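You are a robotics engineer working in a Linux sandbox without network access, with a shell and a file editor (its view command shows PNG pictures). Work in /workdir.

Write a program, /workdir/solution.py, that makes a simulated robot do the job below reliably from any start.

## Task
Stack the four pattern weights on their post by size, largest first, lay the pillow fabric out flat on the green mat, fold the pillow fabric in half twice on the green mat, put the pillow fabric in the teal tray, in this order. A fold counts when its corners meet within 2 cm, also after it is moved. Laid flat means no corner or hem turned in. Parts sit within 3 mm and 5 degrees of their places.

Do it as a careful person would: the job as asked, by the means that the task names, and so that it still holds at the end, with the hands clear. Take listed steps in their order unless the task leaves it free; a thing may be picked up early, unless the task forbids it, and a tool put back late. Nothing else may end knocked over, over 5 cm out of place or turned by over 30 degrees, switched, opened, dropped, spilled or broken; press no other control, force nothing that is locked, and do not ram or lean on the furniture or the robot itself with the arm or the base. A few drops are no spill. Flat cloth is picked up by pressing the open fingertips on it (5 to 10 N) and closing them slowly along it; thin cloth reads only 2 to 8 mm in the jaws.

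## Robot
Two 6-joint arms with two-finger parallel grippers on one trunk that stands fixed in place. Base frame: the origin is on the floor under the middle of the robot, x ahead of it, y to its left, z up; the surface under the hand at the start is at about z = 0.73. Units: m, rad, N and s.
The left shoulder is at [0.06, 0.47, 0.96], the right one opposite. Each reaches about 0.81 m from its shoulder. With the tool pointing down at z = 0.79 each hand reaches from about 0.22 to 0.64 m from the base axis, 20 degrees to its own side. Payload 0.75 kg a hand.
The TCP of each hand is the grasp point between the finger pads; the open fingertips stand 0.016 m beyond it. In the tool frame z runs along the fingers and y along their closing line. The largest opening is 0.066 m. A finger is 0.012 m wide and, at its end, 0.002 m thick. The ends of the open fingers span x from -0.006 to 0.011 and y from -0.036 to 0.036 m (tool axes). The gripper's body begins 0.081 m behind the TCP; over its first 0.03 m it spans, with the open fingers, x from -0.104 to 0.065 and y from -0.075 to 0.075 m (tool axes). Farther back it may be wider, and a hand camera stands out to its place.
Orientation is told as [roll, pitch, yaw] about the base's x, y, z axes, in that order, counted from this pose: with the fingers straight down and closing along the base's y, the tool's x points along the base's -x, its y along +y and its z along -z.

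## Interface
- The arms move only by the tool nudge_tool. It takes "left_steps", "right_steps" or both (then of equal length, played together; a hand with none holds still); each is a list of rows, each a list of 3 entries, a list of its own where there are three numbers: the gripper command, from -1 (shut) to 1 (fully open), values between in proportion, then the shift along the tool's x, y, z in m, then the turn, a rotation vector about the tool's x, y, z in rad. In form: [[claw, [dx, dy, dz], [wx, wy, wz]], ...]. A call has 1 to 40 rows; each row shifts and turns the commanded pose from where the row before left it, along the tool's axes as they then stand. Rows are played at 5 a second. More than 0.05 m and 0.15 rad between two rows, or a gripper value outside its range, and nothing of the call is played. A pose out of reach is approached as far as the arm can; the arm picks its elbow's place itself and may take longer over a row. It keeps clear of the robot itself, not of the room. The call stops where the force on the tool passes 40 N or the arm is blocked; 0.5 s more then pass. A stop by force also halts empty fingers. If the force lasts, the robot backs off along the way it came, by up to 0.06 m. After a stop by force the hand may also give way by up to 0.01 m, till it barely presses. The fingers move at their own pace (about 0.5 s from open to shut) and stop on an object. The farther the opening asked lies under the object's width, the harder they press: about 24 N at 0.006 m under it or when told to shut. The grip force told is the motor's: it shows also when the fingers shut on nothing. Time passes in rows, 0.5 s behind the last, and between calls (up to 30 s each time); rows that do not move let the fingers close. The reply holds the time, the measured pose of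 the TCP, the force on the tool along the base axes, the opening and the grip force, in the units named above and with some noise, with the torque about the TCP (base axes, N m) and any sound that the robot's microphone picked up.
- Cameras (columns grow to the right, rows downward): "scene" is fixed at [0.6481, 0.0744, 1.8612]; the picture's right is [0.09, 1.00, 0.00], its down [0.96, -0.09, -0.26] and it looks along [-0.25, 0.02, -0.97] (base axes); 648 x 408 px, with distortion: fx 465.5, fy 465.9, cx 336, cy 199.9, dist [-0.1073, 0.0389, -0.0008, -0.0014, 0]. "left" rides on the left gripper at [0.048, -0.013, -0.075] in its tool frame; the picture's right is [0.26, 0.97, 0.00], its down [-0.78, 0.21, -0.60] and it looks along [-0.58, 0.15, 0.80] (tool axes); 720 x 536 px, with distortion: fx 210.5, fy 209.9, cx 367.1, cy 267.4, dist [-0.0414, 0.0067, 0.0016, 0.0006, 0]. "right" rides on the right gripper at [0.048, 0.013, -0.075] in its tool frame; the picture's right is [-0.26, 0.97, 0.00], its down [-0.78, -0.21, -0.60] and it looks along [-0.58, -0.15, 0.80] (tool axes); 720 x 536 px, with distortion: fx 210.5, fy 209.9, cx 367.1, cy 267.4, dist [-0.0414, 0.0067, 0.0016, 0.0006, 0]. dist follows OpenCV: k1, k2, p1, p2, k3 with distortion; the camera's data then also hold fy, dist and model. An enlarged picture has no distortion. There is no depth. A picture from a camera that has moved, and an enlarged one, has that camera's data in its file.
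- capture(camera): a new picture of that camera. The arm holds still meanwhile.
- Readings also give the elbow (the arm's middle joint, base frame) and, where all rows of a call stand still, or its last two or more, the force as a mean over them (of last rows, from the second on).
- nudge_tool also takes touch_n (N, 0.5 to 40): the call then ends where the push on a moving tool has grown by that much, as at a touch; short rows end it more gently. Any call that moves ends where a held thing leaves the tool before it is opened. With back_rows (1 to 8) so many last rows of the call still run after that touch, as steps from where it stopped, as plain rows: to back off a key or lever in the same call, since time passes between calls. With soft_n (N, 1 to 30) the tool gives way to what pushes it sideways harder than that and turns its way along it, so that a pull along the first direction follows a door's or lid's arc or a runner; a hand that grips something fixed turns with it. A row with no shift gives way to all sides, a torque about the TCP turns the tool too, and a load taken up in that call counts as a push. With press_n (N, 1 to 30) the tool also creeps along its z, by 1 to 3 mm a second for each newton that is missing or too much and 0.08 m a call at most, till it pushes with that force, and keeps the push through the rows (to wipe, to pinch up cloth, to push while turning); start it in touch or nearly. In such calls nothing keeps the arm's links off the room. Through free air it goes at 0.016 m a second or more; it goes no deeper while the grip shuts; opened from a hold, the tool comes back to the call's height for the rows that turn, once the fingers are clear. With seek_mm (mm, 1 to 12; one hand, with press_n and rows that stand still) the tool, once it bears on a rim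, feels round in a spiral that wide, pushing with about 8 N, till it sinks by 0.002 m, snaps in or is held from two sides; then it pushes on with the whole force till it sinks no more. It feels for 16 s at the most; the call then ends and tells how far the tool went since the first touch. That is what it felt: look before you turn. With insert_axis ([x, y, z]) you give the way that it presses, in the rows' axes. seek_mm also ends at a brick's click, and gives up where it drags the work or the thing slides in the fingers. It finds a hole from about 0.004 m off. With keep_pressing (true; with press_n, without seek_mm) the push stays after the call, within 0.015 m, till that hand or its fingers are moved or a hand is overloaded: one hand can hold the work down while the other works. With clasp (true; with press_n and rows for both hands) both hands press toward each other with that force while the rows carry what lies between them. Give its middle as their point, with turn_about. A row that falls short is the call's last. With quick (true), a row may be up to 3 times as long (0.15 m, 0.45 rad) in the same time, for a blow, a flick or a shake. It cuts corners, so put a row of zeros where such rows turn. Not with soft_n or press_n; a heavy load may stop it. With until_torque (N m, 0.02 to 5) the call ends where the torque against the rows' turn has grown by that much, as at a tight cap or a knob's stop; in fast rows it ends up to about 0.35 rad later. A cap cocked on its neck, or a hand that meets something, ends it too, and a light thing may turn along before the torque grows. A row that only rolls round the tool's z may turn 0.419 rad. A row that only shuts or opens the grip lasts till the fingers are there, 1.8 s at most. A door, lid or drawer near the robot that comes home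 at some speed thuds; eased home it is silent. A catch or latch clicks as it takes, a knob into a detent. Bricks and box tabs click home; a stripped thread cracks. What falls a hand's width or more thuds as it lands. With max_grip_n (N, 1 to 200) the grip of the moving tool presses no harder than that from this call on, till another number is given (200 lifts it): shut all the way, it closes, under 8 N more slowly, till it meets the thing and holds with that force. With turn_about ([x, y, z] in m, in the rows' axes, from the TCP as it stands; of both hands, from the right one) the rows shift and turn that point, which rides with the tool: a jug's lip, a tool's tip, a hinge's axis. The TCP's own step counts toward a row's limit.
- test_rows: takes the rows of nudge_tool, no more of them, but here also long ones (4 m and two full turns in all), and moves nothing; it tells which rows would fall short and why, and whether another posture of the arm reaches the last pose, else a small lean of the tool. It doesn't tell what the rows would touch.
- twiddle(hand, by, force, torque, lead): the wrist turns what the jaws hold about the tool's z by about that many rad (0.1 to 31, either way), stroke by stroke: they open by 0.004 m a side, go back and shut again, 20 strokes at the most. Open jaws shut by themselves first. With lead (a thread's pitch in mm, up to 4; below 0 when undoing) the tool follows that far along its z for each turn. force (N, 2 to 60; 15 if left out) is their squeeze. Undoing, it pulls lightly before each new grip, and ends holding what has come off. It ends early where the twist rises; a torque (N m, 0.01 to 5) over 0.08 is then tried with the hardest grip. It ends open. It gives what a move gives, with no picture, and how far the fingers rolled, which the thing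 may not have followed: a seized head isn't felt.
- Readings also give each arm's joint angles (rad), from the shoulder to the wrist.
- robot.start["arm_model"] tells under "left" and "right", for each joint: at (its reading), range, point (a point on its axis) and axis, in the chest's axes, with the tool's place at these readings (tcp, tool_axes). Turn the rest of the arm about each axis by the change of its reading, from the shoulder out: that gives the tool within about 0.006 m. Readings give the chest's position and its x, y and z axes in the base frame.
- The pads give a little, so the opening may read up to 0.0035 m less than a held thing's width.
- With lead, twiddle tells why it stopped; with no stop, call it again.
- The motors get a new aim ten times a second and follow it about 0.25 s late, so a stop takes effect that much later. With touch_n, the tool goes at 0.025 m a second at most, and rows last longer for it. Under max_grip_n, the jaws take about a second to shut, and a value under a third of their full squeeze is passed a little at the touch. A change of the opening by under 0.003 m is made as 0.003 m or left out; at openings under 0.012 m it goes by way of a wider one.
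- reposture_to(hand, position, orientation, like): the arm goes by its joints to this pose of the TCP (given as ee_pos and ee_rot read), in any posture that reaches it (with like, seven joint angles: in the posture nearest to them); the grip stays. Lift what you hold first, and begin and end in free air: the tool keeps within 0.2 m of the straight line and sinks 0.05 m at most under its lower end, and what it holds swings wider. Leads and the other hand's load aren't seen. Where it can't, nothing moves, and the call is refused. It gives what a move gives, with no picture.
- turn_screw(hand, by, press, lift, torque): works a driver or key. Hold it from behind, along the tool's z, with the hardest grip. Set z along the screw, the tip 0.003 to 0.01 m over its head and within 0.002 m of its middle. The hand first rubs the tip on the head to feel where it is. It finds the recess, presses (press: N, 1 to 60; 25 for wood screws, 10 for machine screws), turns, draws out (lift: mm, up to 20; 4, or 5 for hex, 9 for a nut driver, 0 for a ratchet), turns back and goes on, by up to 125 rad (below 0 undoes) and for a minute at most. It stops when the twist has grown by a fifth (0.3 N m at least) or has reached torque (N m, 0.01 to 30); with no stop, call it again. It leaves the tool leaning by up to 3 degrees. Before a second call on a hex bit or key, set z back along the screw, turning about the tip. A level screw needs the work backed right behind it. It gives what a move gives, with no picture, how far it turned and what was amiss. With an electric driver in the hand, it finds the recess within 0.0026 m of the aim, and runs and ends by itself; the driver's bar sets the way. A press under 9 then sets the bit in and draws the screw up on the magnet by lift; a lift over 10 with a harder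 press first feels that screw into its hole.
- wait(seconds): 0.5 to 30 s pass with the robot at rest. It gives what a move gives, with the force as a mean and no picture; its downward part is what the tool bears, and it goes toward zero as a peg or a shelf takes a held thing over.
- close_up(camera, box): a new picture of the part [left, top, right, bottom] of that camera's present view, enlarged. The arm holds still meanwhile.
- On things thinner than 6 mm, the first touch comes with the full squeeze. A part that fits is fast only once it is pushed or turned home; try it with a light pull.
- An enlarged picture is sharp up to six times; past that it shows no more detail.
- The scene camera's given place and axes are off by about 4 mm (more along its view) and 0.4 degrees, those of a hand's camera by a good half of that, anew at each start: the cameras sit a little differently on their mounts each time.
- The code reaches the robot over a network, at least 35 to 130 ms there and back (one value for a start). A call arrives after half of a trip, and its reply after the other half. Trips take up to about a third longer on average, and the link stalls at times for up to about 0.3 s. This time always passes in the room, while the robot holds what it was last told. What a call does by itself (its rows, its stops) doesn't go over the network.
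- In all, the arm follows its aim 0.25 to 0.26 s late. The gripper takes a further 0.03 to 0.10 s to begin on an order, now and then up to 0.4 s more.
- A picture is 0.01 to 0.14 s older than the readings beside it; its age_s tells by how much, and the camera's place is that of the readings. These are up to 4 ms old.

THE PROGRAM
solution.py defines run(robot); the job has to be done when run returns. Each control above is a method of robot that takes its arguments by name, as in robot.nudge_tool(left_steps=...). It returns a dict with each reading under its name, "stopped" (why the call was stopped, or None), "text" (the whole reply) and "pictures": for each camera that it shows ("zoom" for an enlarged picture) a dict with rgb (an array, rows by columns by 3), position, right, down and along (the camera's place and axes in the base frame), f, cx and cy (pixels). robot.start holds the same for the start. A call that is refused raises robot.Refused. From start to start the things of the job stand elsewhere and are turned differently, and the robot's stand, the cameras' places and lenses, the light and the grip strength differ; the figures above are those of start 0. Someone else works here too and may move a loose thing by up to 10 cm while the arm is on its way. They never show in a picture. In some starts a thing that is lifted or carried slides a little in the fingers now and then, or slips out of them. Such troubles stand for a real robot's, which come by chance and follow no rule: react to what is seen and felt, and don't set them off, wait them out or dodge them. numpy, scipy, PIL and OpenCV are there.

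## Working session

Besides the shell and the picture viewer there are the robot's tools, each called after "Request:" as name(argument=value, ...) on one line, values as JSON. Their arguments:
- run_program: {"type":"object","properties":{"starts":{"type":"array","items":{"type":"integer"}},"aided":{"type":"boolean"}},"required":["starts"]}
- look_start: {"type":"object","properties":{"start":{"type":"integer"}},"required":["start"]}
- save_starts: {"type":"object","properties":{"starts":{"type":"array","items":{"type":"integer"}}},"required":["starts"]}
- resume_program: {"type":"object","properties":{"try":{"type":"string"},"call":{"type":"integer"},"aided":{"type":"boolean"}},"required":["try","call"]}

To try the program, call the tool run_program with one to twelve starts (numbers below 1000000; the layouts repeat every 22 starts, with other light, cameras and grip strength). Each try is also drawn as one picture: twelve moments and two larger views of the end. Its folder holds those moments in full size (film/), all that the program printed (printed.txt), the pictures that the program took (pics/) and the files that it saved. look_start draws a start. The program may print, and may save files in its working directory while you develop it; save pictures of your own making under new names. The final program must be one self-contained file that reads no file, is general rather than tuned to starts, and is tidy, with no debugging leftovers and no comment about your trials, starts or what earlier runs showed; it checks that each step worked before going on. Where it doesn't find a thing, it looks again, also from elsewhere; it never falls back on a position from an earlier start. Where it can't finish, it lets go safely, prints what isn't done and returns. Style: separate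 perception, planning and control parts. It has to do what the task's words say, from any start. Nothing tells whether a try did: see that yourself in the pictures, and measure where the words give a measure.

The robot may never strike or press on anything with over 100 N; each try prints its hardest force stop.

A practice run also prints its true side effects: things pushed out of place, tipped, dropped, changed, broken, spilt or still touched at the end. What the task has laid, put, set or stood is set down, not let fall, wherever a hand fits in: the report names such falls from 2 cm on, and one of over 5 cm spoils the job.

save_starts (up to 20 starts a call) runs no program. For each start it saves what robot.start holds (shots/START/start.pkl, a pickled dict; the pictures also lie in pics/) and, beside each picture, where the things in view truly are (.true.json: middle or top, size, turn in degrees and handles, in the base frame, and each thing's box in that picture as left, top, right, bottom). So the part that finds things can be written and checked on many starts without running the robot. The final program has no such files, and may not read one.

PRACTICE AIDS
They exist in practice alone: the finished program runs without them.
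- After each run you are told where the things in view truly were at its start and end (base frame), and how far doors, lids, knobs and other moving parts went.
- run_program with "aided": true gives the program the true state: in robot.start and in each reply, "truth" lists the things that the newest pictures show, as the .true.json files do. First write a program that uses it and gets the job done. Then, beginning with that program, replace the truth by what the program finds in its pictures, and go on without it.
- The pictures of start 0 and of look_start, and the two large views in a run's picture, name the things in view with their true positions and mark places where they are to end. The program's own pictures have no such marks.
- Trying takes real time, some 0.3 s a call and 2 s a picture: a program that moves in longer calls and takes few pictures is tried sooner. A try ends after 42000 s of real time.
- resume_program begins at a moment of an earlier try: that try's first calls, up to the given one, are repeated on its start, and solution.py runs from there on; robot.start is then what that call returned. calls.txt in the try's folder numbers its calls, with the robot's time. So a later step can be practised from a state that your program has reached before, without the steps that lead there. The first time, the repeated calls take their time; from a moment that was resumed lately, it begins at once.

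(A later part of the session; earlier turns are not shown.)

```bash
cd /workdir && cat src/40_fabric_plan.py
```

```text
# How far inside the rim the fingertips are set down, how wide they open, and the angle from a tip's
# middle line to the pleat that they raise.
Bite = namedtuple("Bite", "margin opening slant")
HEAP_BITE = Bite(0.008, 0.05, 0.0)
# Where a hand has a corner, along and across the corner's middle line, and how it is turned from that line.
Grip = namedtuple("Grip", "offset skew")
HANGING_GRIP = Grip(np.array([0.022, 0.0]), 0.0)
# How much fabric the jaws gather, how hard they press on it, how far they shut, and between which openings
# they then hold a clean pleat: a thinner one lacks a layer, and a thicker one is bunched.
Pleat = namedtuple("Pleat", "width push grip thickness")
CREASE_PLEAT = Pleat(PLEAT_WIDTH, 7.0, 0.001, (0.0013, 0.004))
END_PLEAT = Pleat(0.054, 8.0, FABRIC_GRIP, (0.00215, 0.006))
PACKET_PLEAT = Pleat(0.036, 14.0, FABRIC_GRIP, (0.0029, 0.0065))
# At the strip's end: how far inside its open and its creased side the hands take it,
# and how far they lean away from each other.
END_INSET = {True: 0.014, False: 0.02}
END_LEAN = {"left": 0.3, "right": 0.45}


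def hem_bite(hand, way):
    """The bite that gathers the end of a hem which both hands will hold, and will lay down going ahead (1) or back (-1)."""
    return Bite(0.01, PLEAT_WIDTH, -way * SIDE[hand] * np.pi / 4)


def plan_pinch(arm, table, place, facing, opening, twist, lean=(0, 0)):
    """The pose that sets both fingertips on the fabric about a place, and what it costs."""
    pose, cost = hand_pose(arm, above(place, table.floor_at(place)), facing, table.obstacles, opening, twist,
                           level=True, inside=table.vessels.get(table.vessel_at(place)), lean=lean)
    return raised(pose, 0.001 + 0.004 * abs(pose.axes[2, 0])), cost


def plan_bite(arm, table, tip, bite, swing=0.0):
    """The pose in which to pinch a tip that will then be turned by some angle, and what it costs."""
    edges = heading(bearing(tip.inward) + np.array([-np.pi / 4, np.pi / 4]))
    outward = bearing(arm.outward(tip.place))
    facing = heading(outward + min((wrapped(bearing(tip.inward) + bite.slant + half - outward) for half in (0, np.pi)),
                                   key=lambda twist: max(1.3 * abs(twist), abs(twist + swing))))
    for freedom in (1.5, 0.2):
        place = tip.place + (bite.margin + bite.opening / 2 * np.abs(edges @ leftward(facing))) @ edges
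        pose, cost = plan_pinch(arm, table, place, facing, bite.opening, freedom)
        facing = facing_of(pose)
    return pose, cost


def grip_on(corner, pose):
    return Grip(np.array([corner.inward, leftward(corner.inward)]) @ (pose.point[:2] - corner.place),
                bearing(facing_of(pose)) - bearing(corner.inward))


def plan_release(arm, table, grip, corner):
    """The pose in which a hand has a held corner in a given place."""
    place = corner.place + grip.offset @ [corner.inward, leftward(corner.inward)]
    return plan_pinch(arm, table, place, heading(bearing(corner.inward) + grip.skew), PLEAT_WIDTH, 0.8)[0]


def plan_scoop(arm, table, seen):
    """The pose with one fingertip on the mat before the packet's closed end, and the other on its four layers."""
    ahead, way = seen.box.axes.T
    return plan_pinch(arm, table, seen.rim_toward(way) + (0.005 - PACKET_PLEAT.width / 2) * way, ahead, PACKET_PLEAT.width, 0.0)[0]


def plan_tray_entry(tray):
    """The poses through which the hand draws the packet over the tray's nearer end wall and onto its floor.

    The fingers end up leaning, so that they clear the far wall and the held end falls outward."""
    ahead = tray.axes[:, 0]
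    return [Pose(above(tray.place((0.004, past - tray.size[1] / 2)), height), turn(lean * np.r_[ahead, 0]) @ hand_axes(ahead))
            for past, height, lean in ((-0.05, 0.09, 0.0), (0.04, 0.1, 0.0), (0.15, 0.09, 0.2), (0.195, 0.03, 0.35), (0.197, 0.013, 0.35))]


def plan_heap_grip(arms, table, seen, tried):
    """The hand and the place on its rim by which to lift a heap of fabric, away from places tried in vain.

    In a vessel the fingers have most room at the middle of a side."""
    tips, vessel = seen.corners() + seen.tips(), table.vessels.get(table.vessel_at(seen.middle))
    if vessel:
        floor = vessel.outline.grown(-0.012)
        tips = [Tip(floor.place(side * floor.size / 2 + aside * leftward(side)), -floor.axes @ side, np.pi + 3 * abs(aside))
                for side, aside in product(heading(np.arange(4) * np.pi / 2), (-0.035, -0.012, 0.012, 0.035))]

    def cost(option):
        hand, tip = option
        return (0.03 * plan_bite(arms[hand], table, tip, HEAP_BITE)[1] + 0.5 * abs(tip.angle - np.pi / 2)
                + 2 * abs(table.mat.local(tip.place)[1]) + 0.8 * tip.place[0]
                + 0.2 * sum(length(tip.place - place) < 0.015 for place in tried))

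    return min(product(HANDS, tips), key=cost)


def crowding(table, spot):
    """By how much the flat fabric on a spot would come too near to what stands around."""
    rim = np.linspace(spot.corners, np.roll(spot.corners, 1, axis=0), 16)
    return max(0.015 - clearance(table.obstacles, above(rim)).min(), 0)


def plan_spot(table):
    """Where the flat fabric is to lie: on the mat, near the robot, and clear of what stands around."""
    mat, tall = table.mat, [thing for thing in table.obstacles if thing.height > 0.02]

    def cost(spot):
        elbow_room = clearance(tall, above(spot.corners))
        return (30 * crowding(table, spot) + 30 * max(0.015 - mat.depth(spot.corners).min(), 0)
                + 30 * np.sum(np.maximum(0.09 - elbow_room, 0) ** 2) + abs(spot.middle[0] - 0.46) + 3 * spot.yaw ** 2
                + 0.5 * abs(mat.local(spot.middle)[1]))

    return min((Rectangle(mat.place((x, y)), FABRIC_SIZE, mat.yaw + yaw) for x, y, yaw in product(
        np.arange(-0.04, 0.041, 0.01), np.arange(-0.05, 0.051, 0.005), np.arange(-0.2, 0.21, 0.04))), key=cost)


def next_corner(arm, table, seen, bite, held, loosed):
    """The corner that shares a long hem with a held one, once the fabric has been trailed away from the robot
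    by that corner and by another point; None if it is hidden. It trails on that point's side."""
    tips = [tip for tip in seen.tips() if tip.angle < 2.1 and tip.place[0] < seen.rim[:, 0].min() + 0.08
            and length(tip.place - held[:2]) > length(tip.place - loosed[:2]) - 0.02
            and plan_bite(arm, table, tip, bite)[1] < 10]
    return min(tips, key=lambda tip: abs(length(above(tip.place) - held) - HEM_SPAN - 0.03), default=None)


def plan_stretch(seen, line):
    """The strokes, by hand, that draw the fabric taut between a right and a left corner."""
    right, left = (seen.corners()[index] for index in line)
    pull = unit(left.place - right.place) * np.clip(seen.shortfall(line) / 2 + 0.004, 0.005, 0.04)
    return {hand: (corner.place + 0.035 * corner.inward, SIDE[hand] * pull) for hand, corner in zip(HANDS, (left, right))}


def plan_stroke(arm, table, place, shift):
    """The pose in which shut fingertips begin a stroke, and what it costs."""
    floor, inside = table.floor_at(place), table.vessels.get(table.vessel_at(place))
    pose, cost = max((hand_pose(arm, above(end, floor), None, table.obstacles, STROKING_JAWS, 1.5, inside=inside)
                      for end in (place, place + shift)), key=lambda option: option[1])
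    return Pose(above(place, floor + 0.002), pose.axes), cost


def plan_rub(arms, table, seen, index):
    """How to roll a turned-in corner open: the hand that rubs outward over it, its shift, and where both hands
    begin, as the other one holds the fabric down; None if they cannot get there."""
    hand, corner, outward = HANDS[index < 2], seen.corners()[index].place, seen.box.diagonals[index]
    plans = {OTHER[hand]: plan_stroke(arms[OTHER[hand]], table, corner - 0.28 * outward, np.zeros(2)),
             hand: plan_stroke(arms[hand], table, corner - 0.035 * outward, 0.065 * outward)}
    if max(cost for _, cost in plans.values()) < 10:
        return hand, 0.065 * outward, {side: pose for side, (pose, _) in plans.items()}
    return None


def plan_crease_grips(arms, table, seen):
    """The poses that pinch the flat fabric near the middles of its short hems."""
    middles = np.array([corner.place for corner in seen.corners()])[np.array([(2, 3), (0, 1)])].mean(1)
    grips = {}
    for hand, middle in zip(HANDS, middles):
        inward = SIDE[hand] * unit(middles[1] - middles[0])
        end = next(place for place in middle + np.arange(-0.03, 0.2, 0.001)[:, None] * inward if seen.depth(place) > 0)
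        grips[hand], cost = plan_pinch(arms[hand], table, end + P.get('inset', 0.03) * inward, inward, CREASE_PLEAT.width, 0.0)
        log('cost', cost, grips[hand].point, grips[hand].axes[:, 2])  #dev
        if cost > 10:
            raise Mishap("the crease is out of reach")
    return grips


def plan_trail(grips, ahead):
    """The poses through which two hands lift the fabric by its crease, and trail it down toward the robot:
    so far that both halves are drawn straight."""
    middle = (grips["left"].point + grips["right"].point) / 2
    stations = [(0.0, 0.17), (0.135, 0.17), (0.12, 0.143), (0.05, 0.123), (0.0, 0.08), (-0.05, 0.02), (-0.12, 0.008)]
    paths = {hand: [] for hand in HANDS}
    for (way, height), (hand, grip) in product(stations, grips.items()):
        place = middle[:2] + way * ahead
        tilt = turn(-np.clip(3 * (place[0] - 0.47), 0, 0.7) * np.r_[leftward(ahead), 0])
        paths[hand].append(Pose(above(place, height) + P.get('taut', 0.99) * (grip.point - middle), tilt @ grip.axes))
    return {hand: path[:2] for hand, path in paths.items()}, {hand: path[2:] for hand, path in paths.items()}


def turning_stages(table, lying, goal):
    """The places through which folded fabric is slid and turned to a goal, giving way sideways to what stands around."""
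    stages = []
    for share in np.linspace(0, 1, 12):
        stage = Rectangle((1 - share) * lying.middle + share * goal.middle, lying.size, (1 - share) * lying.yaw + share * goal.yaw)
        room = min(share, 1 - share) * 0.2
        stages.append(min((stage._replace(middle=stage.middle + [0, aside]) for aside in np.linspace(-room, room, 21)),
                          key=lambda option: 30 * crowding(table, option) + length(option.middle - stage.middle)))
    return stages


def plan_strip_turn(arms, table, lying, side):
    """The poses through which shut fingertips turn the strip, till the end that lay on one side points at the robot."""
    goal = Rectangle(np.array([0.492, 0.005 + table.mat.middle[1] / 4]), None, SIDE[side] * 1.59)
    paths = {hand: [] for hand in HANDS}
    for stage, hand in product(turning_stages(table, lying, goal), HANDS):
        place = stage.place((0.0, SIDE[hand] * (0.13 if hand == side else 0.095)))
        facing = heading(stage.yaw - goal.yaw / 2 - 0.75 * SIDE[hand])
        pose, _ = hand_pose(arms[hand], above(place, 0.002), facing, table.obstacles, STROKING_JAWS, lean=0.3 * arms[hand].outward(place))
        paths[hand].append(raised(pose, 0.005 * length(pose.axes[2, :2])))
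    return paths


def plan_end_grips(seen, side):
    """The poses with one fingertip on the mat before the strip's near end and the other on both its layers,
    and the way along the strip. Its open side is given."""
    corners = seen.hem(-1)
    across = unit(corners["left"].place - corners["right"].place)
    ahead, grips = -leftward(across), {}
    for hand, corner in corners.items():
        inward = -SIDE[hand] * across
        place = corner.place + END_INSET[hand == side] * inward
        edge = (seen.nearest(place + 0.004 * inward - 0.005 * ahead) - place) @ ahead
        grips[hand] = Pose(above(place + (edge + END_PLEAT.width / 2 - 0.006) * ahead, 0.0045),
                           turn(-0.05 * np.r_[across, 0]) @ hand_axes(across, END_LEAN[hand], inward))
    return grips, ahead


def plan_end_carry(arms, table, grips, middle, ahead, stations):
    """The poses through which both hands carry the strip's end. A station tells how far the end goes ahead of
    a place, how high it is, and how far the fingers point back, so that the end will fall forward."""
    across, half = leftward(ahead), P.get('span', 0.505) * length(grips["left"].point - grips["right"].point)
    paths = {hand: [] for hand in HANDS}
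    for (way, height, tilt), hand in product(stations, HANDS):
        point = above(middle + way * ahead + SIDE[hand] * half * across, height)
        options = [Pose(point, turn(back * np.r_[across, 0]) @ hand_axes(across, END_LEAN[hand] + more, -SIDE[hand] * across))
                   for back in np.arange(tilt, -0.31, -0.05) for more in (0.0, 0.07, 0.14)]
        paths[hand].append(next((pose for pose in options if arms[hand].overreach(*pose) < -0.004), options[-1]))
    return paths


def plan_end_place(lower, grips, side):
    """From the strip's far half: the middle of the place where its other end belongs, and the way along it."""
    corners = {hand: lower.tip_toward(np.array([1.0, SIDE[hand]])).place for hand in HANDS}
    across = unit(corners["left"] - corners["right"])
    half = 0.495 * length(grips["left"].point - grips["right"].point)
    return corners[side] - SIDE[side] * (END_INSET[True] + half) * across, -leftward(across)


def plan_end_presses(seen, side):
    """The ways by which shut fingertips come down from behind on the packet's far end, near its loose corners."""
    ahead, across = seen.box.axes.T
    corner, inward = seen.tip_toward(ahead + SIDE[side] * across).place, -SIDE[side] * across
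    return [[Pose(above(corner - back * ahead + inset * inward, height), hand_axes(across, 0.4, inward))
             for back, height in ((0.05, 0.04), (0.045, 0.02), (0.016, 0.016), (0.016, 0.005))] for inset in (0.008, 0.035, 0.01)]


def plan_packet_turn(arm, table, lying):
    """The poses through which the left hand's open fingertips turn the packet, till it lies before the tray
    with its closed end toward that."""
    tray, mat = table.vessels["teal tray"].outline, table.mat
    place = mat.place(np.clip(mat.local(tray.place((0.0, -0.34))), (-0.115, -0.13), (0.05, 0.13)))
    return [plan_pinch(arm, table, stage.middle, heading(stage.yaw - 0.2), FULL_OPENING, 0.0)[0]
            for stage in turning_stages(table, lying, Rectangle(place, None, tray.yaw - np.pi / 2))]


def held_across(spot, ahead, span, height):
    """Both hands' points when they hold an edge across a spot, some way ahead of its middle."""
    return {hand: above(spot.place((ahead, SIDE[hand] * span / 2)), height) for hand in HANDS}


def landing(drop, height):
    """For fabric that hangs down by a drop: how far short of its place and how high the held edge
    goes on the way down, so that the rest trails out behind it."""
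    return [(drop + 0.05, drop + 0.04), (drop + 0.05, drop + 0.015), (0.78 * drop, 0.78 * drop),
            (0.03, 0.02 + height), (0.0, height)]


def plan_carry(arms, table, facings, stations):
    """Each holding hand's poses through stations, which tell the fingertips' points by hand.

    Two hands that hold the fabric up lean away from each other, so that they keep clear of it."""
    paths = {hand: [] for hand in stations[0]}
    for station in stations:
        middle = np.mean(list(station.values()), axis=0)
        for hand, point in station.items():
            lean = unit((middle - point)[:2]) * max(point[2] - TABLE_Z, 1.2 - 7 * length((middle - point)[:2]))
            outward = bearing(arms[hand].outward(point))
            facing = heading(outward + np.clip(wrapped(bearing(facings[hand]) - outward), -2.4, 2.4))
            paths[hand].append(hand_pose(arms[hand], point, facing, table.obstacles, 0.03, 0.3, lean=lean,
                                         inside=table.vessels.get(table.vessel_at(point)))[0])
    return paths
```

```bash
cd /workdir && cat src/00_head.py src/75_fabric.py
```

```text
"""Stack the pattern weights on their post, then spread, fold and put away the pillow fabric.

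Parts, in order: geometry, perception (pictures to places), planning (places to
hand poses), control (hand poses to robot calls) and the job that ties them up.

All places are told in the base frame as pinned to the cutting mat: its inch grid
is the target against which the scene camera and both arms are calibrated.
"""
import re
from collections import namedtuple
from itertools import product

import cv2
import numpy as np
from scipy import ndimage
from scipy.interpolate import interp1d
from scipy.optimize import least_squares
from scipy.spatial.transform import Rotation

STEPS = ("stack the weights on their post", "lay the fabric out flat", "fold it in half twice", "put it in the teal tray")
FABRIC_ROUNDS = 8
HANDS = ("left", "right")
OTHER = {"left": "right", "right": "left"}
SIDE = {"left": 1.0, "right": -1.0}
TABLE_Z = 0.73
GRID_PITCH = 0.0254
MAT_SIZE = np.array([0.42, 0.52])
MAT_WARMTH = -0.22  # the logarithm of its red over its blue, in white light
FULL_OPENING = 0.066
FINGERTIP = np.array([0.003, 0.0, 0.0155])  # from the TCP, in tool axes
FABRIC_SIZE = np.array([0.31, 0.435])
STRIP_SIZE = FABRIC_SIZE * [0.5, 1]  # folded once
PACKET_SIZE = FABRIC_SIZE / 2  # folded twice
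WEIGHT_DIAMETERS = (0.058, 0.050, 0.042, 0.034)
WEIGHT_THICKNESS = 0.014
WEIGHT_HOLE = 0.011
WEIGHT_UNDER_TIPS = 0.0025  # how far a held weight stands out below the fingertips
POST_BASE_DIAMETER = 0.09
POST_BASE_HEIGHT = 0.012
POST_HEIGHT = 0.084
TRAVEL_HEIGHT = 0.125
PINCH_PUSH = 4.5
FABRIC_GRIP = 0.002  # the opening that holds the fabric without creasing it for good
AIR_GRIP = 0.0008  # the opening that holds a single corner
STROKING_JAWS = 0.006
PLEAT_WIDTH = 0.048  # how much of a hem a pinch gathers
HEM_SPAN = 0.35  # between two hands that hold a long hem taut by its gathered ends
TOOL_DOWN = np.diag([-1.0, 1.0, -1.0])
UP = np.array([0.0, 0.0, 1.0])


class StepFailed(Exception):
    """A step of the job cannot be completed."""


class Mishap(Exception):
    """The fabric has not gone as meant, and has to be taken up afresh."""


# ======================================================================== geometry

Pose = namedtuple("Pose", "point axes")


def turn(vector):
    """Rotation matrix of a rotation vector."""
    return cv2.Rodrigues(np.asarray(vector, float))[0]


def turn_vector(matrix):
    return Rotation.from_matrix(matrix).as_rotvec()


def length(vectors):
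    return np.linalg.norm(vectors, axis=-1)


def unit(vectors):
    return np.asarray(vectors) / np.maximum(length(vectors), 1e-9)[..., None]


def bearing(vector):
    return float(np.arctan2(vector[1], vector[0]))


def wrapped(angle):
    return (angle + np.pi) % (2 * np.pi) - np.pi


def heading(angle):
    return np.stack([np.cos(angle), np.sin(angle)], -1)


def leftward(vector):
    """A plane vector turned by a quarter turn."""
    return np.array([-vector[1], vector[0]])


def above(places, height=0.0):
    """Points at a height over the table."""
    places = np.asarray(places, float)[..., :2]
    return np.concatenate([places, np.full_like(places[..., :1], TABLE_Z + height)], -1)


def blend(first, second, share):
    swing = turn_vector(first.axes.T @ second.axes)
    return Pose(first.point + share * (second.point - first.point), first.axes @ turn(share * swing))


class Rectangle(namedtuple("Rectangle", "middle size yaw")):
    """A rectangle on the table; its first axis is the one nearer to the base's x."""

    @classmethod
    def around(cls, places):
        middle, size, degrees = cv2.minAreaRect(np.float32(places[:, :2] * 1000))
        quarters = round(degrees / 90)
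        size = size[::-1] if quarters % 2 else size
        return cls(np.array(middle) / 1000, np.array(size) / 1000, np.radians(degrees - 90 * quarters))

    @property
    def axes(self):
        return np.array([heading(self.yaw), leftward(heading(self.yaw))]).T

    @property
    def corners(self):
        return self.place(np.array([[-1, -1], [1, -1], [1, 1], [-1, 1]]) * self.size / 2)

    @property
    def diagonals(self):
        """The directions in which the corners point."""
        return heading(self.yaw + np.pi / 4 * np.array([-3, -1, 1, 3]))

    def grown(self, margin):
        return self._replace(size=self.size + 2 * margin)

    def place(self, local):
        return self.middle + np.asarray(local) @ self.axes.T

    def local(self, places):
        return (np.asarray(places)[..., :2] - self.middle) @ self.axes

    def depth(self, places):
        """How far places lie inside the outline; negative outside."""
        return (self.size / 2 - np.abs(self.local(places))).min(-1)


WORK_AREA = Rectangle(np.array([0.5, 0.0]), np.array([0.66, 1.3]), 0.0)


def look_at_fabric(rig, table):
    """The fabric's silhouette, from an enlarged picture of wherever it lies."""
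    for _ in range(3):
        extent = fabric_extent(rig.scene_view())
        if extent is not None:
            top = TopView(rig.scene_view(above(extent.grown(0.05).corners)), extent.middle,
                          length(extent.size) / 2 + 0.05, 0.001, table.floor_at(extent.middle) + 0.003)
            for patch in fabric_patches(top):
                fab(); log('   seen', round(top.area(patch), 4), Silhouette(top, patch).box)  #dev
                return Silhouette(top, patch)
    raise Mishap("the fabric is not to be seen")


def look_afresh(rig, table):
    """Take the hands out of the way and see how everything stands; tells the fabric's silhouette."""
    park(rig)
    survey(rig, table)
    return look_at_fabric(rig, table)


def take_tip(rig, table, hand, tip, bite, later):
    """Pinch a tip of the fabric after a close look at it; its middle line is to run in another direction later.

    Tells the grip."""
    arm, swing = rig.arms[hand], wrapped(bearing(later) - bearing(tip.inward))
    pose, cost = plan_bite(arm, table, tip, bite, swing)
    if cost > 10:
        raise Mishap("a tip of the fabric is out of reach")
    if not travel(rig, {hand: pose}, bite.opening):
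        raise Mishap("a hand was stopped on its way")
    if table.vessel_at(tip.place) == "basket":
        return gather(rig, hand, pose)
    tip = tip_near(rig.hand_view(hand), tip)
    closer, cost = plan_bite(arm, table, tip, bite, swing)
    log('closer', (1000 * (closer.point - pose.point)).round(), round(cost, 2))  #dev
    return grip_on(tip, pinch(rig, hand, closer if cost < 10 else pose))


def span_of(rig):
    return float(length(rig.goal("left").point - rig.goal("right").point))


def hang_from(rig, hand, place):
    """Lift the fabric clear of everything by one hand, and bring it over a place."""
    arm, start = rig.arms[hand], rig.goal(hand)
    rig.move({hand: [reaching(arm, np.maximum(start.point, above(start.point, 0.15)), facing_of(start)),
                     reaching(arm, above(arm.within(start.point, 0.58), 0.56)),
                     reaching(arm, above(arm.within(place, 0.7), 0.55))]}, speed=0.24, rest=2)


def trail(rig, hand, stations):
    """Trail the fabric from the other hand's side across the mat; stations tell the way gone and the height."""
    hang_from(rig, hand, np.array([0.42, -0.15 * SIDE[hand]]))
    first = rig.goal(hand).point[:2]
    rig.move({hand: [reaching(rig.arms[hand], above(first + (0.0, SIDE[hand] * way), height)) for way, height in stations]})


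def set_down(rig, table):
    """Lay whatever fabric the hands hold on the mat, and let go of it."""
    hands = [hand for hand in HANDS if rig.jaws[hand] <= FABRIC_GRIP]
    if len(hands) == 2:
        stations = [held_across(table.mat, -0.05, np.clip(span_of(rig), 0.22, 0.34), height) for height in (0.2, 0.02)]
        rig.move(plan_carry(rig.arms, table, {hand: facing_of(rig.goal(hand)) for hand in HANDS}, stations))
    elif hands:
        park(rig, [OTHER[hands[0]]])
        trail(rig, hands[0], [(0.0, 0.42), (0.3, 0.1), (0.32, 0.02)])
    if hands:
        let_go(rig, hands, 0.05)


def hold_out(rig, table, spot, grips, way, stations):
    """Carry the held edge of the fabric through stations, as it is to be laid down going ahead (1) or back (-1)."""
    ahead, across = spot.axes.T
    facings = {hand: heading(bearing(-way * ahead - SIDE[hand] * across) + grips[hand].skew) for hand in HANDS}
    carry(rig, table, facings, [held_across(spot, *station) for station in stations], 0.15, rest=2)
    fab()  #dev


def sight_hanging_tip(rig, hand, twist):
    """Turn the hanging fabric, bring its lowest tip to the height of a level hand, and find it; None if it is gone."""
    arm, holder = rig.arms[hand], rig.arms[OTHER[hand]]
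    top = rig.goal(OTHER[hand]).point
    region = Rectangle(top[:2], np.full(2, 0.22), bearing(arm.outward(top)))
    rig.move({hand: side_pose(arm, above(top, 0.28), 0.2)}, jaws={hand: FULL_OPENING})
    tip = hanging_tip([rig.hand_view(hand)], region._replace(size=region.size * [0, 1]), (0.01, 0.42))
    if tip is None:
        return None
    rise = min(TABLE_Z + 0.15 - tip.point[2], TABLE_Z + 0.63 - top[2])
    height = tip.point[2] + rise - TABLE_Z
    facing = heading(bearing(holder.outward(top)) + twist)
    rig.move({OTHER[hand]: reaching(holder, top + rise * UP, facing)}, rest=2)
    views = []
    for aside in (-0.13, 0.22, 0.03):
        rig.move({hand: side_pose(arm, above(top, height + 0.05), 0.15, SIDE[hand] * aside)}, rest=1)
        views.append(rig.hand_view(hand, np.concatenate([above(region.grown(-0.03).corners, height + way)
                                                         for way in (-0.05, 0.04)])))
    return hanging_tip(views, region, (max(height - 0.06, 0.08), height + 0.05))


def take_hanging_corner(rig, hand):
    """Take the lowest corner of the fabric that hangs from the other hand, once it is turned edgeways
    to the jaws. Tells the way from grip to grip."""
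    arm, holder, twist = rig.arms[hand], OTHER[hand], 0.0
    clear = side_pose(arm, above(rig.goal(holder).point, 0.28), 0.2)
    rig.swing(hand, clear)
    for tolerance in (0.55, 0.55, 0.7, 0.9, 1.6, 1.6):
        tip = sight_hanging_tip(rig, hand, twist)
        log('NOTE tip', tip_error(rig, hand, tip and tip.point))  #dev
        if tip is None:
            break
        askew = wrapped(2 * (tip.plane - bearing(arm.outward(tip.point)))) / 2
        log('NOTE', round(np.degrees(askew)))  #dev
        twist = wrapped(2 * (twist - askew)) / 2 if abs(twist - askew) > 2.2 else twist - askew
        if abs(askew) > tolerance:
            continue
        grip = tip.point + HANGING_GRIP.offset[0] * UP
        rig.move({hand: [side_pose(arm, grip, back) for back in (0.09, 0.03)]})
        rig.hand_view(hand)  #dev
        rig.steer(hand, side_pose(arm, grip, -0.016))
        rig.set_jaws({hand: AIR_GRIP}, rows=3)
        log('PINCHED', hand, rig.opening(hand))  #dev
        if rig.opening(hand) > AIR_GRIP + 0.0003:
            chord, grip = span_of(rig), grip + 0.05 * UP
            aslant = grip + (chord - 0.04) * unit([0, SIDE[holder], 1])
            rig.move({hand: side_pose(arm, grip), holder: reaching(rig.arms[holder], aslant, facing_of(rig.goal(holder)))})
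            rig.swing(hand, side_pose(arm, grip + 0.02 * UP, lean=0.4))
            return chord
        rig.set_jaws({hand: FULL_OPENING})
        rig.move({hand: side_pose(arm, grip, 0.12)})
    rig.swing(hand, side_pose(arm, clear.point, lean=0.3))
    raise Mishap("no corner of the fabric hangs free")


def trail_next_corner(rig, table, spot, hand, chord):
    """Trail the fabric away from the robot, and let go with the hand that has no corner.

    Tells the corner for that hand to take, or None."""
    keeper, span = OTHER[hand], np.clip(chord - 0.012, 0.24, 0.44)
    grips = {keeper: HANGING_GRIP, hand: Grip(None, bearing(facing_of(rig.goal(hand))) + SIDE[hand] * np.pi / 2)}
    lane = Rectangle(np.array([0.3, spot.middle[1] / 2]), None, 0.0)
    hold_out(rig, table, lane, grips, 0, [(0.12, span - 0.01, 0.4), (0.0, span, 0.4)])
    hold_out(rig, table, lane, grips, 0, [(0.0, span, 0.37), (0.31, span, 0.09)])
    loosed = above(rig.goal(hand).point, 0.04)
    carry(rig, table, {hand: facing_of(rig.goal(hand))}, [{hand: loosed}])
    let_go(rig, [hand], 0.04)
    park(rig, [hand])
    return next_corner(rig.arms[hand], table, look_at_fabric(rig, table), hem_bite(hand, -1), rig.goal(keeper).point, loosed)


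def unfurl(rig, table, spot, hand):
    """Open out the fabric that a hand holds by any point. The other hand takes the corner that hangs lowest,
    and the first one then takes the next corner. Till that gives them a long hem, they go on by turns."""
    for _ in range(4):
        if Spy.t > KEEP.get('limit', 1e9): raise StepFailed('time')  #dev
        hang_from(rig, hand, np.array([0.44, 0.03 * SIDE[hand]]))
        corner = trail_next_corner(rig, table, spot, hand, take_hanging_corner(rig, OTHER[hand]))
        if corner is None:
            log('NOTE no corner', held_corners(rig))  #dev
            hand = OTHER[hand]
            continue
        log('NOTE', held_corners(rig), which_corner(corner))  #dev
        grip = take_tip(rig, table, hand, corner, hem_bite(hand, -1), np.array([1.0, -SIDE[hand]]))
        seen = lay_out(rig, table, spot, {hand: grip, OTHER[hand]: HANGING_GRIP}, -1, HEM_SPAN + 0.015)
        if seen.is_spread():
            return
        if seen.depth(rig.goal(hand).point) < -0.09:
            hand = OTHER[hand]
        let_go(rig, [OTHER[hand]], 0.04)
        park(rig, [OTHER[hand]])
    raise Mishap("the fabric shows no long hem")


def trail_out(rig, table, spot, grips, way, stations):
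    """Hang the fabric up by the long hem in the hands and lower it through stations."""
    carry(rig, table, {hand: facing_of(rig.goal(hand)) for hand in HANDS},
          [{hand: above(rig.goal(hand).point, 0.14) for hand in HANDS}])
    hold_out(rig, table, spot, grips, way, [(0.0, stations[0][1] - 0.005, 0.38), stations[0]])
    hold_out(rig, table, spot, grips, way, stations[1:])


def lay_out(rig, table, spot, grips, way, span=HEM_SPAN):
    """Lay the fabric on its spot by the long hem in the hands, going ahead (1) or back (-1), and let go
    if it has spread. Tells its silhouette before that."""
    trail_out(rig, table, spot, grips, way, [(way * (0.14 - short), span, height) for short, height in landing(0.3, 0.024)])
    seen = look_at_fabric(rig, table)
    log('NOTE dis', round(1000 * seen.disorder(-way)), *map(which_corner, seen.hem(-way).values()))  #dev
    if seen.is_spread():
        unpinch(rig, table, grips, hem_corners(*spot.corners[list(Silhouette.HEMS[way])], way))
    return seen


def take_hem(rig, table, spot, seen, way):
    """Take the far (1) or the near (-1) hem by both its ends; tells the grips."""
    ahead, across = spot.axes.T
    grips = {}
    for hand, corner in seen.hem(way).items():
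        grips[hand] = take_tip(rig, table, hand, corner, hem_bite(hand, way), -way * ahead - SIDE[hand] * across)
        if len(grips) == 1:
            rig.move({hand: shifted(rig.goal(hand), -0.03 * SIDE[hand] * across)})
    log('grips', grips)  #dev
    return grips


def smooth(rig, table, seen):
    """Stretch slack lines and rub turned-in corners open, each once at most; tells the fabric's silhouette."""
    done = []
    while seen.is_spread():
        gaps(); log('NOTE', ''.join('xo'[int(o)] for o in seen.open_corners()), round(1000 * seen.deepest_dent()), round(1000 * table.mat.depth(seen.rim).min()))  #dev
        opened = seen.open_corners()
        slack = [line for line in (*seen.HEMS.values(), *seen.DIAGONALS)
                 if line not in done and seen.shortfall(line) > 0.012 and opened[list(line)].all()]
        tucked = [index for index in range(4) if index not in done and not opened[index]]
        if seen.worst_shortfall() > 0.04 or opened.sum() < 2:
            break
        if tucked:
            done.append(tucked[0])
            plan = plan_rub(rig.arms, table, seen, tucked[0])
            log('NOTE rub', tucked[0], plan is not None)  #dev
            if plan:
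                rub(rig, *plan)
        elif slack and opened.all():
            done.append(max(slack, key=seen.shortfall))
            log('NOTE stretch', *done[-1])  #dev
            stroke(rig, table, plan_stretch(seen, done[-1]))
        else:
            break
        seen = look_afresh(rig, table)
    return seen


def spread_out(rig, table, tried):
    """Get the fabric to lie flat on the mat, from whatever state it is in; tells its silhouette."""
    way = 1
    for _ in range(8):
        seen, spot = smooth(rig, table, look_afresh(rig, table)), plan_spot(table)
        if table.mat.depth(seen.rim).min() > -0.003 and seen.is_flat():
            return seen
        if Spy.t > KEEP.get('limit', 1e9): raise StepFailed('time')  #dev
        if seen.is_spread():
            way = min((-1, 1), key=lambda option: seen.disorder(option) + 0.005 * (option == way))
            log('NOTE relay', way)  #dev
            if not lay_out(rig, table, spot, take_hem(rig, table, spot, seen, way), way).is_spread():
                raise Mishap("a corner has slipped out")
        else:
            hand, tip = plan_heap_grip(rig.arms, table, seen, tried)
            tried.append(tip.place)
            take_tip(rig, table, hand, tip, HEAP_BITE, tip.inward)
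            unfurl(rig, table, spot, hand)
    raise Mishap("the fabric does not lie flat")
```

```bash
cd /workdir && cat src/50_rig.py src/55_hands.py src/60_calib.py
```

```text
# ========================================================================= control

class Rig:
    """The robot, moved by true fingertip poses and seen through calibrated cameras."""

    ROWS_A_SECOND = 5
    ROWS_A_CALL = 40
    # Friction leaves each joint about this far behind its command (rad), and weight this far beyond.
    LAG = np.array([0.003, 0.010, 0.008, 0.002, 0.003, 0.004])
    DROOP = np.array([0.0, 0.010, 0.008, 0.0, 0.0, 0.0])

    def __init__(self, robot):
        self.robot = robot
        self.reading = start = robot.start
        chest = Pose(np.array(start["chest position"]), np.array(start["chest axes"]).T)
        self.arms = {hand: ArmModel(start["arm_model"][hand], chest) for hand in HANDS}
        self.gains = {name: colour_gains(View(start["pictures"][name])) for name in ("scene", *HANDS)}
        self.cameras = {name: View(start["pictures"][name], gains) for name, gains in self.gains.items()}
        self.scene = self.cameras["scene"]
        self.command = {hand: self.read_pose(hand) for hand in HANDS}
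        self.aim = {hand: self.angles(hand) for hand in HANDS}
        self.lead = {hand: np.zeros(6) for hand in HANDS}
        self.jaws = {hand: FULL_OPENING for hand in HANDS}
        self.adrift = set(HANDS)
        for hand, arm in self.arms.items():
            tool, camera = self.read_pose(hand), self.cameras[hand].pose
            arm.mount = Pose((camera.point - tool.point) @ tool.axes - FINGERTIP, tool.axes.T @ camera.axes)

    # ---- readings

    def read_pose(self, hand):
        axes = Rotation.from_euler("xyz", self.reading[hand + "_ee_rot"]).as_matrix() @ TOOL_DOWN
        return Pose(np.array(self.reading[hand + "_ee_pos"]), axes)

    def angles(self, hand):
        """The joint angles, refined by the pose reading, which has more digits."""
        arm = self.arms[hand]
        told = np.array(self.reading[hand + "_joint angles"])[arm.JOINTS]
        refined, miss = arm.solve(self.read_pose(hand), told, arm.read_pose, ease=0.0, bent=False)
        return refined if miss < 3e-4 else told

    def tip(self, hand):
        return self.arms[hand].tip_pose(self.angles(hand))

    def goal(self, hand):
        """The fingertip pose last asked for."""
        return self.arms[hand].tip_pose(self.aim[hand])

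    def miss(self, hand):
        return np.clip(self.goal(hand).point - self.tip(hand).point, -0.006, 0.006)

    def opening(self, hand):
        return self.reading[hand + "_opening"]

    def holds(self, hand):
        return self.jaws[hand] < self.opening(hand) - 0.0012

    def push(self, hand):
        """How hard the hand bears down."""
        return self.reading[hand + "_wrist_force"][2]

    # ---- cameras

    def view(self, camera, around):
        """A camera's whole picture, or an enlarged one of the part around some points."""
        if around is None:
            picture = self.robot.capture(camera=camera)["pictures"][camera]
        else:
            picture = self.robot.close_up(camera=camera, box=self.cameras[camera].box_around(around))["pictures"]["zoom"]
        view = View(picture, self.gains[camera])
        view.pose = self.cameras[camera].pose
        return view

    def hand_view(self, hand, around=None):
        self.cameras[hand].pose = self.arms[hand].camera_pose(self.angles(hand))
        return self.view(hand, around)

    def scene_view(self, around=None):
        return self.view("scene", around)

    # ---- motion

    def move(self, paths, speed=0.2, jaws=None, rest=0, **options):
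        """Lead the fingertips of one or both hands through poses, in step; False if stopped on the way."""
        arms = [self.arms[hand] for hand in paths]
        rows = [np.array([self.aim[hand] for hand in paths])]
        for goals in zip(*([path] if isinstance(path, Pose) else path for path in paths.values())):
            rows.extend(plan_leg(arms, rows[-1], goals, speed / self.ROWS_A_SECOND))
        return self.follow(dict(zip(paths, np.swapaxes(rows[1:] + rows[-1:] * rest, 0, 1))), jaws, **options)

    def steer(self, hand, pose, speed=0.06):
        """Move to a pose, aiming past it by as much as the hand has missed its last goal."""
        return self.move({hand: Pose(pose.point + self.miss(hand), pose.axes)}, speed)

    def set_jaws(self, jaws, rows=1, rest=0, **options):
        """Open or shut the jaws, evenly over some rows, with the arms still."""
        return self.play({hand: [self.command[hand]] * (rows + rest) for hand in jaws}, jaws, rows, **options)

    def follow(self, tracks, jaws=None, **options):
        """Play joint tracks, commanding each joint ahead of its aim by what friction holds it back."""
        for hand in sorted(self.adrift.intersection(tracks)):
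            if self.goal(hand).point[2] > TABLE_Z + 0.025:
                self.anchor(hand, self.aim[hand])
        commands = {hand: [] for hand in tracks}
        for hand, track in tracks.items():
            for angles in track:
                self.lead[hand] = np.clip(self.lead[hand] + 3 * (angles - self.aim[hand]), -self.LAG, self.LAG)
                self.aim[hand] = angles
                commands[hand].append(self.arms[hand].read_pose(angles + self.lead[hand] - self.DROOP))
        return self.play(commands, jaws or {}, **options)

    def swing(self, hand, pose):
        """Go to a pose in free air by the joints: rows cannot lead the wrist through its straight posture."""
        if not self.anchor(hand, self.arms[hand].solve(pose, self.aim[hand] * [1, 1, 1, 0, 1, 0], bent=False)[0]):
            raise Mishap("an arm cannot take its posture")

    def anchor(self, hand, angles):
        """Set an arm's command outright. Rows are relative to it, and it is unknown at first and after a stop."""
        pose = self.arms[hand].read_pose(angles - self.DROOP)
        orientation = Rotation.from_matrix(pose.axes @ TOOL_DOWN).as_euler("xyz")
        try:
            self.reading = self.robot.reposture_to(hand=hand, position=pose.point.tolist(),
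                                                   orientation=orientation.tolist(),
                                                   like=np.insert(angles, 2, 0.0).tolist())
        except self.robot.Refused:
            log('NOTE REFUSED', traceback.format_exc()[-200:].strip().splitlines()[-1])  #dev
            return False
        self.command[hand], self.aim[hand] = pose, angles
        self.adrift.discard(hand)
        return True

    def play(self, commands, jaws, jaw_rows=None, **options):
        """Go through commanded TCP poses; False if stopped by force or by the end of the reach.

        Soft things that settle in the jaws also end a call, so the rest is then played on."""
        total = len(next(iter(commands.values())))
        widths = {hand: np.interp(np.arange(total) + 1, [0, jaw_rows or total],
                                  [self.jaws[hand], jaws.get(hand, self.jaws[hand])]) for hand in commands}
        self.jaws.update(jaws)
        done = 0
        while done < total:
            rows, origins = self.rows_for(commands, widths, done)
            self.reading = self.robot.nudge_tool(**rows, **options)
            if not self.reading["stopped"] and "out of reach" not in self.reading["text"]:
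                done = origins[-1] + 1
                continue
            log('STOP', self.reading["stopped"])  #dev
            self.adrift.update(HANDS)
            settled = re.search(r"row (\d+).*left the tool", self.reading["text"])
            for hand in commands if settled else HANDS:
                self.command[hand] = self.arms[hand].read_pose(self.angles(hand) - self.DROOP)
            if not settled:
                for hand in HANDS:
                    self.aim[hand], self.lead[hand] = self.angles(hand), np.zeros(6)
                return False
            done = origins[min(int(settled[1]), len(origins)) - 1]
        return True

    def rows_for(self, commands, widths, first):
        """The rows of one call, from a given pose on, and the pose that each row leads toward."""
        rows, origins = {hand + "_steps": [] for hand in commands}, []
        for index in range(first, len(next(iter(commands.values())))):
            legs = {hand: (self.command[hand], poses[index]) for hand, poses in commands.items()}
            parts = 1 + int(max(max(length(end.point - begin.point) / 0.0495,
                                    length(turn_vector(begin.axes.T @ end.axes)) / 0.149)
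                                for begin, end in legs.values()))
            if len(origins) + parts > self.ROWS_A_CALL:
                break
            origins += [index] * parts
            for (hand, leg), part in product(legs.items(), range(1, parts + 1)):
                last, pose = self.command[hand], blend(*leg, part / parts)
                rows[hand + "_steps"].append([float(np.clip(2 * widths[hand][index] / FULL_OPENING - 1, -1, 1)),
                                              ((pose.point - last.point) @ last.axes).round(7).tolist(),
                                              turn_vector(last.axes.T @ pose.axes).round(7).tolist()])
                self.command[hand] = pose
        return rows, origins


def travel(rig, poses, opening=None, rest=0):
    """Go over everything on the table to above the given poses."""
    paths = {}
    for hand, pose in poses.items():
        paths[hand] = [end if end.point[2] > TABLE_Z + TRAVEL_HEIGHT else Pose(above(end.point, TRAVEL_HEIGHT), end.axes)
                       for end in (rig.goal(hand), pose)]
    return rig.move(paths, speed=0.23, jaws=None if opening is None else dict.fromkeys(poses, opening), rest=rest)


def lead(rig, paths, **options):
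    """Move hands that have the fabric; a stop on the way is a mishap."""
    if not rig.move(paths, **options):
        raise Mishap("a hand was stopped on its way")


def carry(rig, table, facings, stations, speed=0.2, rest=0):
    """Lead the hands that hold the fabric through stations."""
    lead(rig, plan_carry(rig.arms, table, facings, stations), speed=speed, rest=rest)


def press_down(rig, poses, push=PINCH_PUSH):
    """Set the fingertips of one or both hands down with a push; False if they are stopped on the way."""
    if max(rig.goal(hand).point[2] - pose.point[2] for hand, pose in poses.items()) > 0.025:
        rig.move({hand: raised(pose, 0.012) for hand, pose in poses.items()})
    touches = {hand: shifted(pose, rig.miss(hand)[:2]) for hand, pose in poses.items()}
    for again in range(4):
        aims = {hand: [touch, rig.arms[hand].pressing(touch, rig.aim[hand], push)][bool(again):] for hand, touch in touches.items()}
        if not rig.move(aims, speed=0.06):
            return False
        where(rig, *aims)  #dev
        errors = {hand: rig.tip(hand).point[2] - touch.point[2] for hand, touch in touches.items()}
        touches = {hand: raised(touches[hand], error) for hand, error in errors.items() if abs(error) > 0.0015}
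        if not touches:
            break
    return True


def sweep(rig, ends, opening):
    """Draw fingertips that bear on the fabric along the table to their ends."""
    for _ in range(2):
        rig.move({hand: shifted(rig.goal(hand), end - rig.tip(hand).point[:2]) for hand, end in ends.items()},
                 speed=0.04, jaws=dict.fromkeys(ends, opening))
        where(rig)  #dev
    [rig.hand_view(h) for h in ends if KEEP.get('peek')]  #dev


def close_along(rig, hands, shift, opening):
    """Open or shut the jaws slowly, while the hands go along the table by some shift."""
    rig.move({hand: [shifted(rig.goal(hand), share * shift) for share in np.linspace(0, 1, 9)[1:]] for hand in hands},
             jaws=dict.fromkeys(hands, opening))


def lift_off(rig, hands):
    rig.move({hand: Pose(rig.tip(hand).point + 0.07 * UP, rig.goal(hand).axes) for hand in hands}, speed=0.15)


def gather(rig, hand, pose):
    """Take hold of the uppermost fold of a heap: a bunch of folds would tangle in the jaws."""
    for height in np.arange(0.031, 0.0, -0.008):
        rig.set_jaws({hand: HEAP_BITE.opening})
        rig.move({hand: raised(pose, height)}, speed=0.12)
        where(rig, hand); rig.hand_view(hand)  #dev
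        rig.set_jaws({hand: AIR_GRIP}, rows=4)
        log('PINCHED', hand, rig.opening(hand))  #dev
        if rig.opening(hand) > 0.0015:
            break
    rig.move({hand: raised(pose, height + 0.03)}, speed=0.1)
    rig.hand_view(hand)  #dev


def pinch(rig, hand, pose):
    """Gather a pleat of the uppermost layer between the fingertips; tells where they were set down."""
    press_down(rig, {hand: pose})
    grip = rig.tip(hand)
    rig.set_jaws({hand: FABRIC_GRIP})
    rig.move({hand: raised(pose, 0.035)}, speed=0.1)
    log('PINCHED', hand, rig.opening(hand)); rig.hand_view(hand)  #dev
    return grip


def let_go(rig, hands, opening):
    """Open the jaws and draw the fingers straight up."""
    rig.set_jaws(dict.fromkeys(hands, opening))
    lift_off(rig, hands)


def unpinch(rig, table, grips, corners):
    """Set the held corners of a hem down in their places.

    The hands come down toward each other, so that the loose ends trail out behind them and are not
    turned under. The opening fingers then draw the pleats out flat."""
    across = unit(corners["left"].place - corners["right"].place)
    ends = {hand: plan_release(rig.arms[hand], table, grips[hand], corners[hand]) for hand in HANDS}
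    rig.move({hand: raised(shifted(end, -0.008 * SIDE[hand] * across), 0.02) for hand, end in ends.items()}, speed=0.12)
    pleats = {hand: end for hand, end in ends.items() if grips[hand] is not HANGING_GRIP}
    press_down(rig, {hand: shifted(end, -0.034 * SIDE[hand] * across) for hand, end in pleats.items()})
    for hand, end in pleats.items():
        sweep(rig, {hand: end.point[:2] + 0.003 * SIDE[hand] * across}, PLEAT_WIDTH)
    lift_off(rig, pleats)
    for hand in set(ends) - set(pleats):
        rig.move({hand: raised(ends[hand], 0.004)}, speed=0.1)
        let_go(rig, [hand], FULL_OPENING)


def unscoop(rig, hands, outward, opening):
    """Let go of a crease by drawing the outer fingers away, so that it falls outward."""
    poses = {hand: rig.goal(hand) for hand in hands}
    rig.move({hand: Pose(point + np.copysign(opening / 2, axes[:2, 1] @ outward) * axes[:, 1], axes)
              for hand, (point, axes) in poses.items()}, 0.04, dict.fromkeys(hands, opening))
    lift_off(rig, hands)


def swivel(rig, paths, opening):
    """Turn folded fabric on the mat under the fingertips."""
    starts = {hand: path[0] for hand, path in paths.items()}
    if not (travel(rig, starts, opening) and press_down(rig, starts, 7.5)):
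        raise Mishap("a hand was stopped on its way")
    rig.move({hand: [Pose(pose.point + rig.goal(hand).point - path[0].point, pose.axes) for pose in path[1:]]
              for hand, path in paths.items()}, speed=0.06)
    where(rig)  #dev
    lift_off(rig, paths)
    rig.move({hand: shifted(rig.goal(hand), -0.08 * rig.arms[hand].outward(path[-1].point)) for hand, path in paths.items()})


def rub(rig, hand, shift, starts):
    """Hold the fabric down with one hand, and let the other one's fingertips slide lightly over it."""
    if travel(rig, starts, STROKING_JAWS):
        press_down(rig, {OTHER[hand]: starts[OTHER[hand]]}, 11.0)
        press_down(rig, {hand: starts[hand]}, 1.5)
        rig.move({hand: shifted(rig.goal(hand), shift)}, speed=0.04)
        lift_off(rig, HANDS)


def stroke(rig, table, strokes, push=PINCH_PUSH):
    """Shift the fabric under the fingertips of one or both hands; a stroke tells a place and a shift."""
    plans = {hand: plan_stroke(rig.arms[hand], table, *path) for hand, path in strokes.items()}
    poses = {hand: pose for hand, (pose, _) in plans.items()}
    if max(cost for _, cost in plans.values()) < 10 and travel(rig, poses, STROKING_JAWS):
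        press_down(rig, poses, push)
        sweep(rig, {hand: rig.tip(hand).point[:2] + shift for hand, (_, shift) in strokes.items()}, STROKING_JAWS)
        lift_off(rig, strokes)


# ============================================================================= job

def park(rig, hands=HANDS):
    """Take the hands up and to the sides, out of the scene camera's view of the table."""
    for _ in range(3):
        paths = {}
        for hand in hands:
            arm, now = rig.arms[hand], rig.goal(hand)
            facing = heading(-SIDE[hand] * 1.2)
            end = Pose(above(arm.shoulder[:2] + 0.27 * facing, 0.27), hand_axes(facing))
            halfway = blend(now, end, 0.3)
            if rig.aim[hand][4] < 0:
                rig.move({hand: Pose(np.maximum(now.point, above(now.point, 0.16)), now.axes)})
                rig.swing(hand, end)
                halfway = end
            paths[hand] = [Pose(np.r_[halfway.point[:2], max(halfway.point[2], TABLE_Z + 0.18)], halfway.axes), end]
        if rig.move(paths, speed=0.23):
            return
    raise StepFailed("an arm is held up")


def calibrate(rig):
    """Find the mat, and correct the scene camera and both arms against its grid."""
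    park(rig)
    where(rig)  #dev
    mat = find_mat(rig.scene_view())
    if mat is None:
        raise StepFailed("the green mat is not to be seen")
    for _ in range(3):
        view = rig.scene_view(above(mat.grown(0.02).corners))
        pose = camera_pose_on_mat(view, mat)
        if pose is not None:
            pose = match_mat_outline(view, mat, pose)
            log('scene', mat, pose.point - rig.scene.pose.point, np.degrees(turn_vector(pose.axes @ rig.scene.pose.axes.T)))  #dev
            rig.scene.pose = pose
            break
    # Forward and sideways place, height, the hand's turn away from the arm's line, and its lean.
    stations = [(0.42, 0.16, 0.26, 0.2, 0.2), (0.35, 0.13, 0.06, 0.7, 0.0), (0.45, 0.13, 0.05, 1.3, 0.3),
                (0.55, 0.15, 0.10, 0.6, 0.6), (0.58, 0.24, 0.13, -0.3, 0.25), (0.50, 0.34, 0.14, -1.1, 0.0),
                (0.36, 0.34, 0.13, -1.0, 0.0), (0.33, 0.20, 0.10, -0.4, 0.3), (0.44, 0.16, 0.05, -0.9, 0.5),
                (0.36, 0.16, 0.14, 0.0, 0.1)]
    for x, y, height, twist, lean in stations:
        goals = {}
        for hand, arm in rig.arms.items():
            place = np.array([x, SIDE[hand] * y])
            outward = arm.outward(place)
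            facing = heading(bearing(outward) + SIDE[hand] * twist)
            goals[hand] = Pose(above(place, height), hand_axes(facing, lean, outward))
        rig.move(goals, rest=1)
        for h in HANDS: log('lag', h, 1000 * (rig.angles(h) - rig.aim[h]), 1000 * rig.lead[h], rig.aim[h])  #dev
        for hand, arm in rig.arms.items():
            view = rig.hand_view(hand)
            pose = camera_pose_on_mat(view, mat, far_off=not arm.sightings)
            log(hand, pose and ((1000 * (pose.point - view.pose.point)).round(1), np.degrees(turn_vector(pose.axes @ view.pose.axes.T)).round(2)))  #dev
            if pose is not None:
                arm.calibrate(rig.angles(hand), pose)
    if min(len(arm.sightings) for arm in rig.arms.values()) < 4:
        raise StepFailed("the hands' cameras cannot make out the mat's grid")
    KEEP['mat'] = tuple(mat); KEEP['off'] = np.r_[mat.middle - Spy.truth['green mat']['top'][:2], 0] if Spy.truth else np.zeros(3)  #dev
    return mat
```

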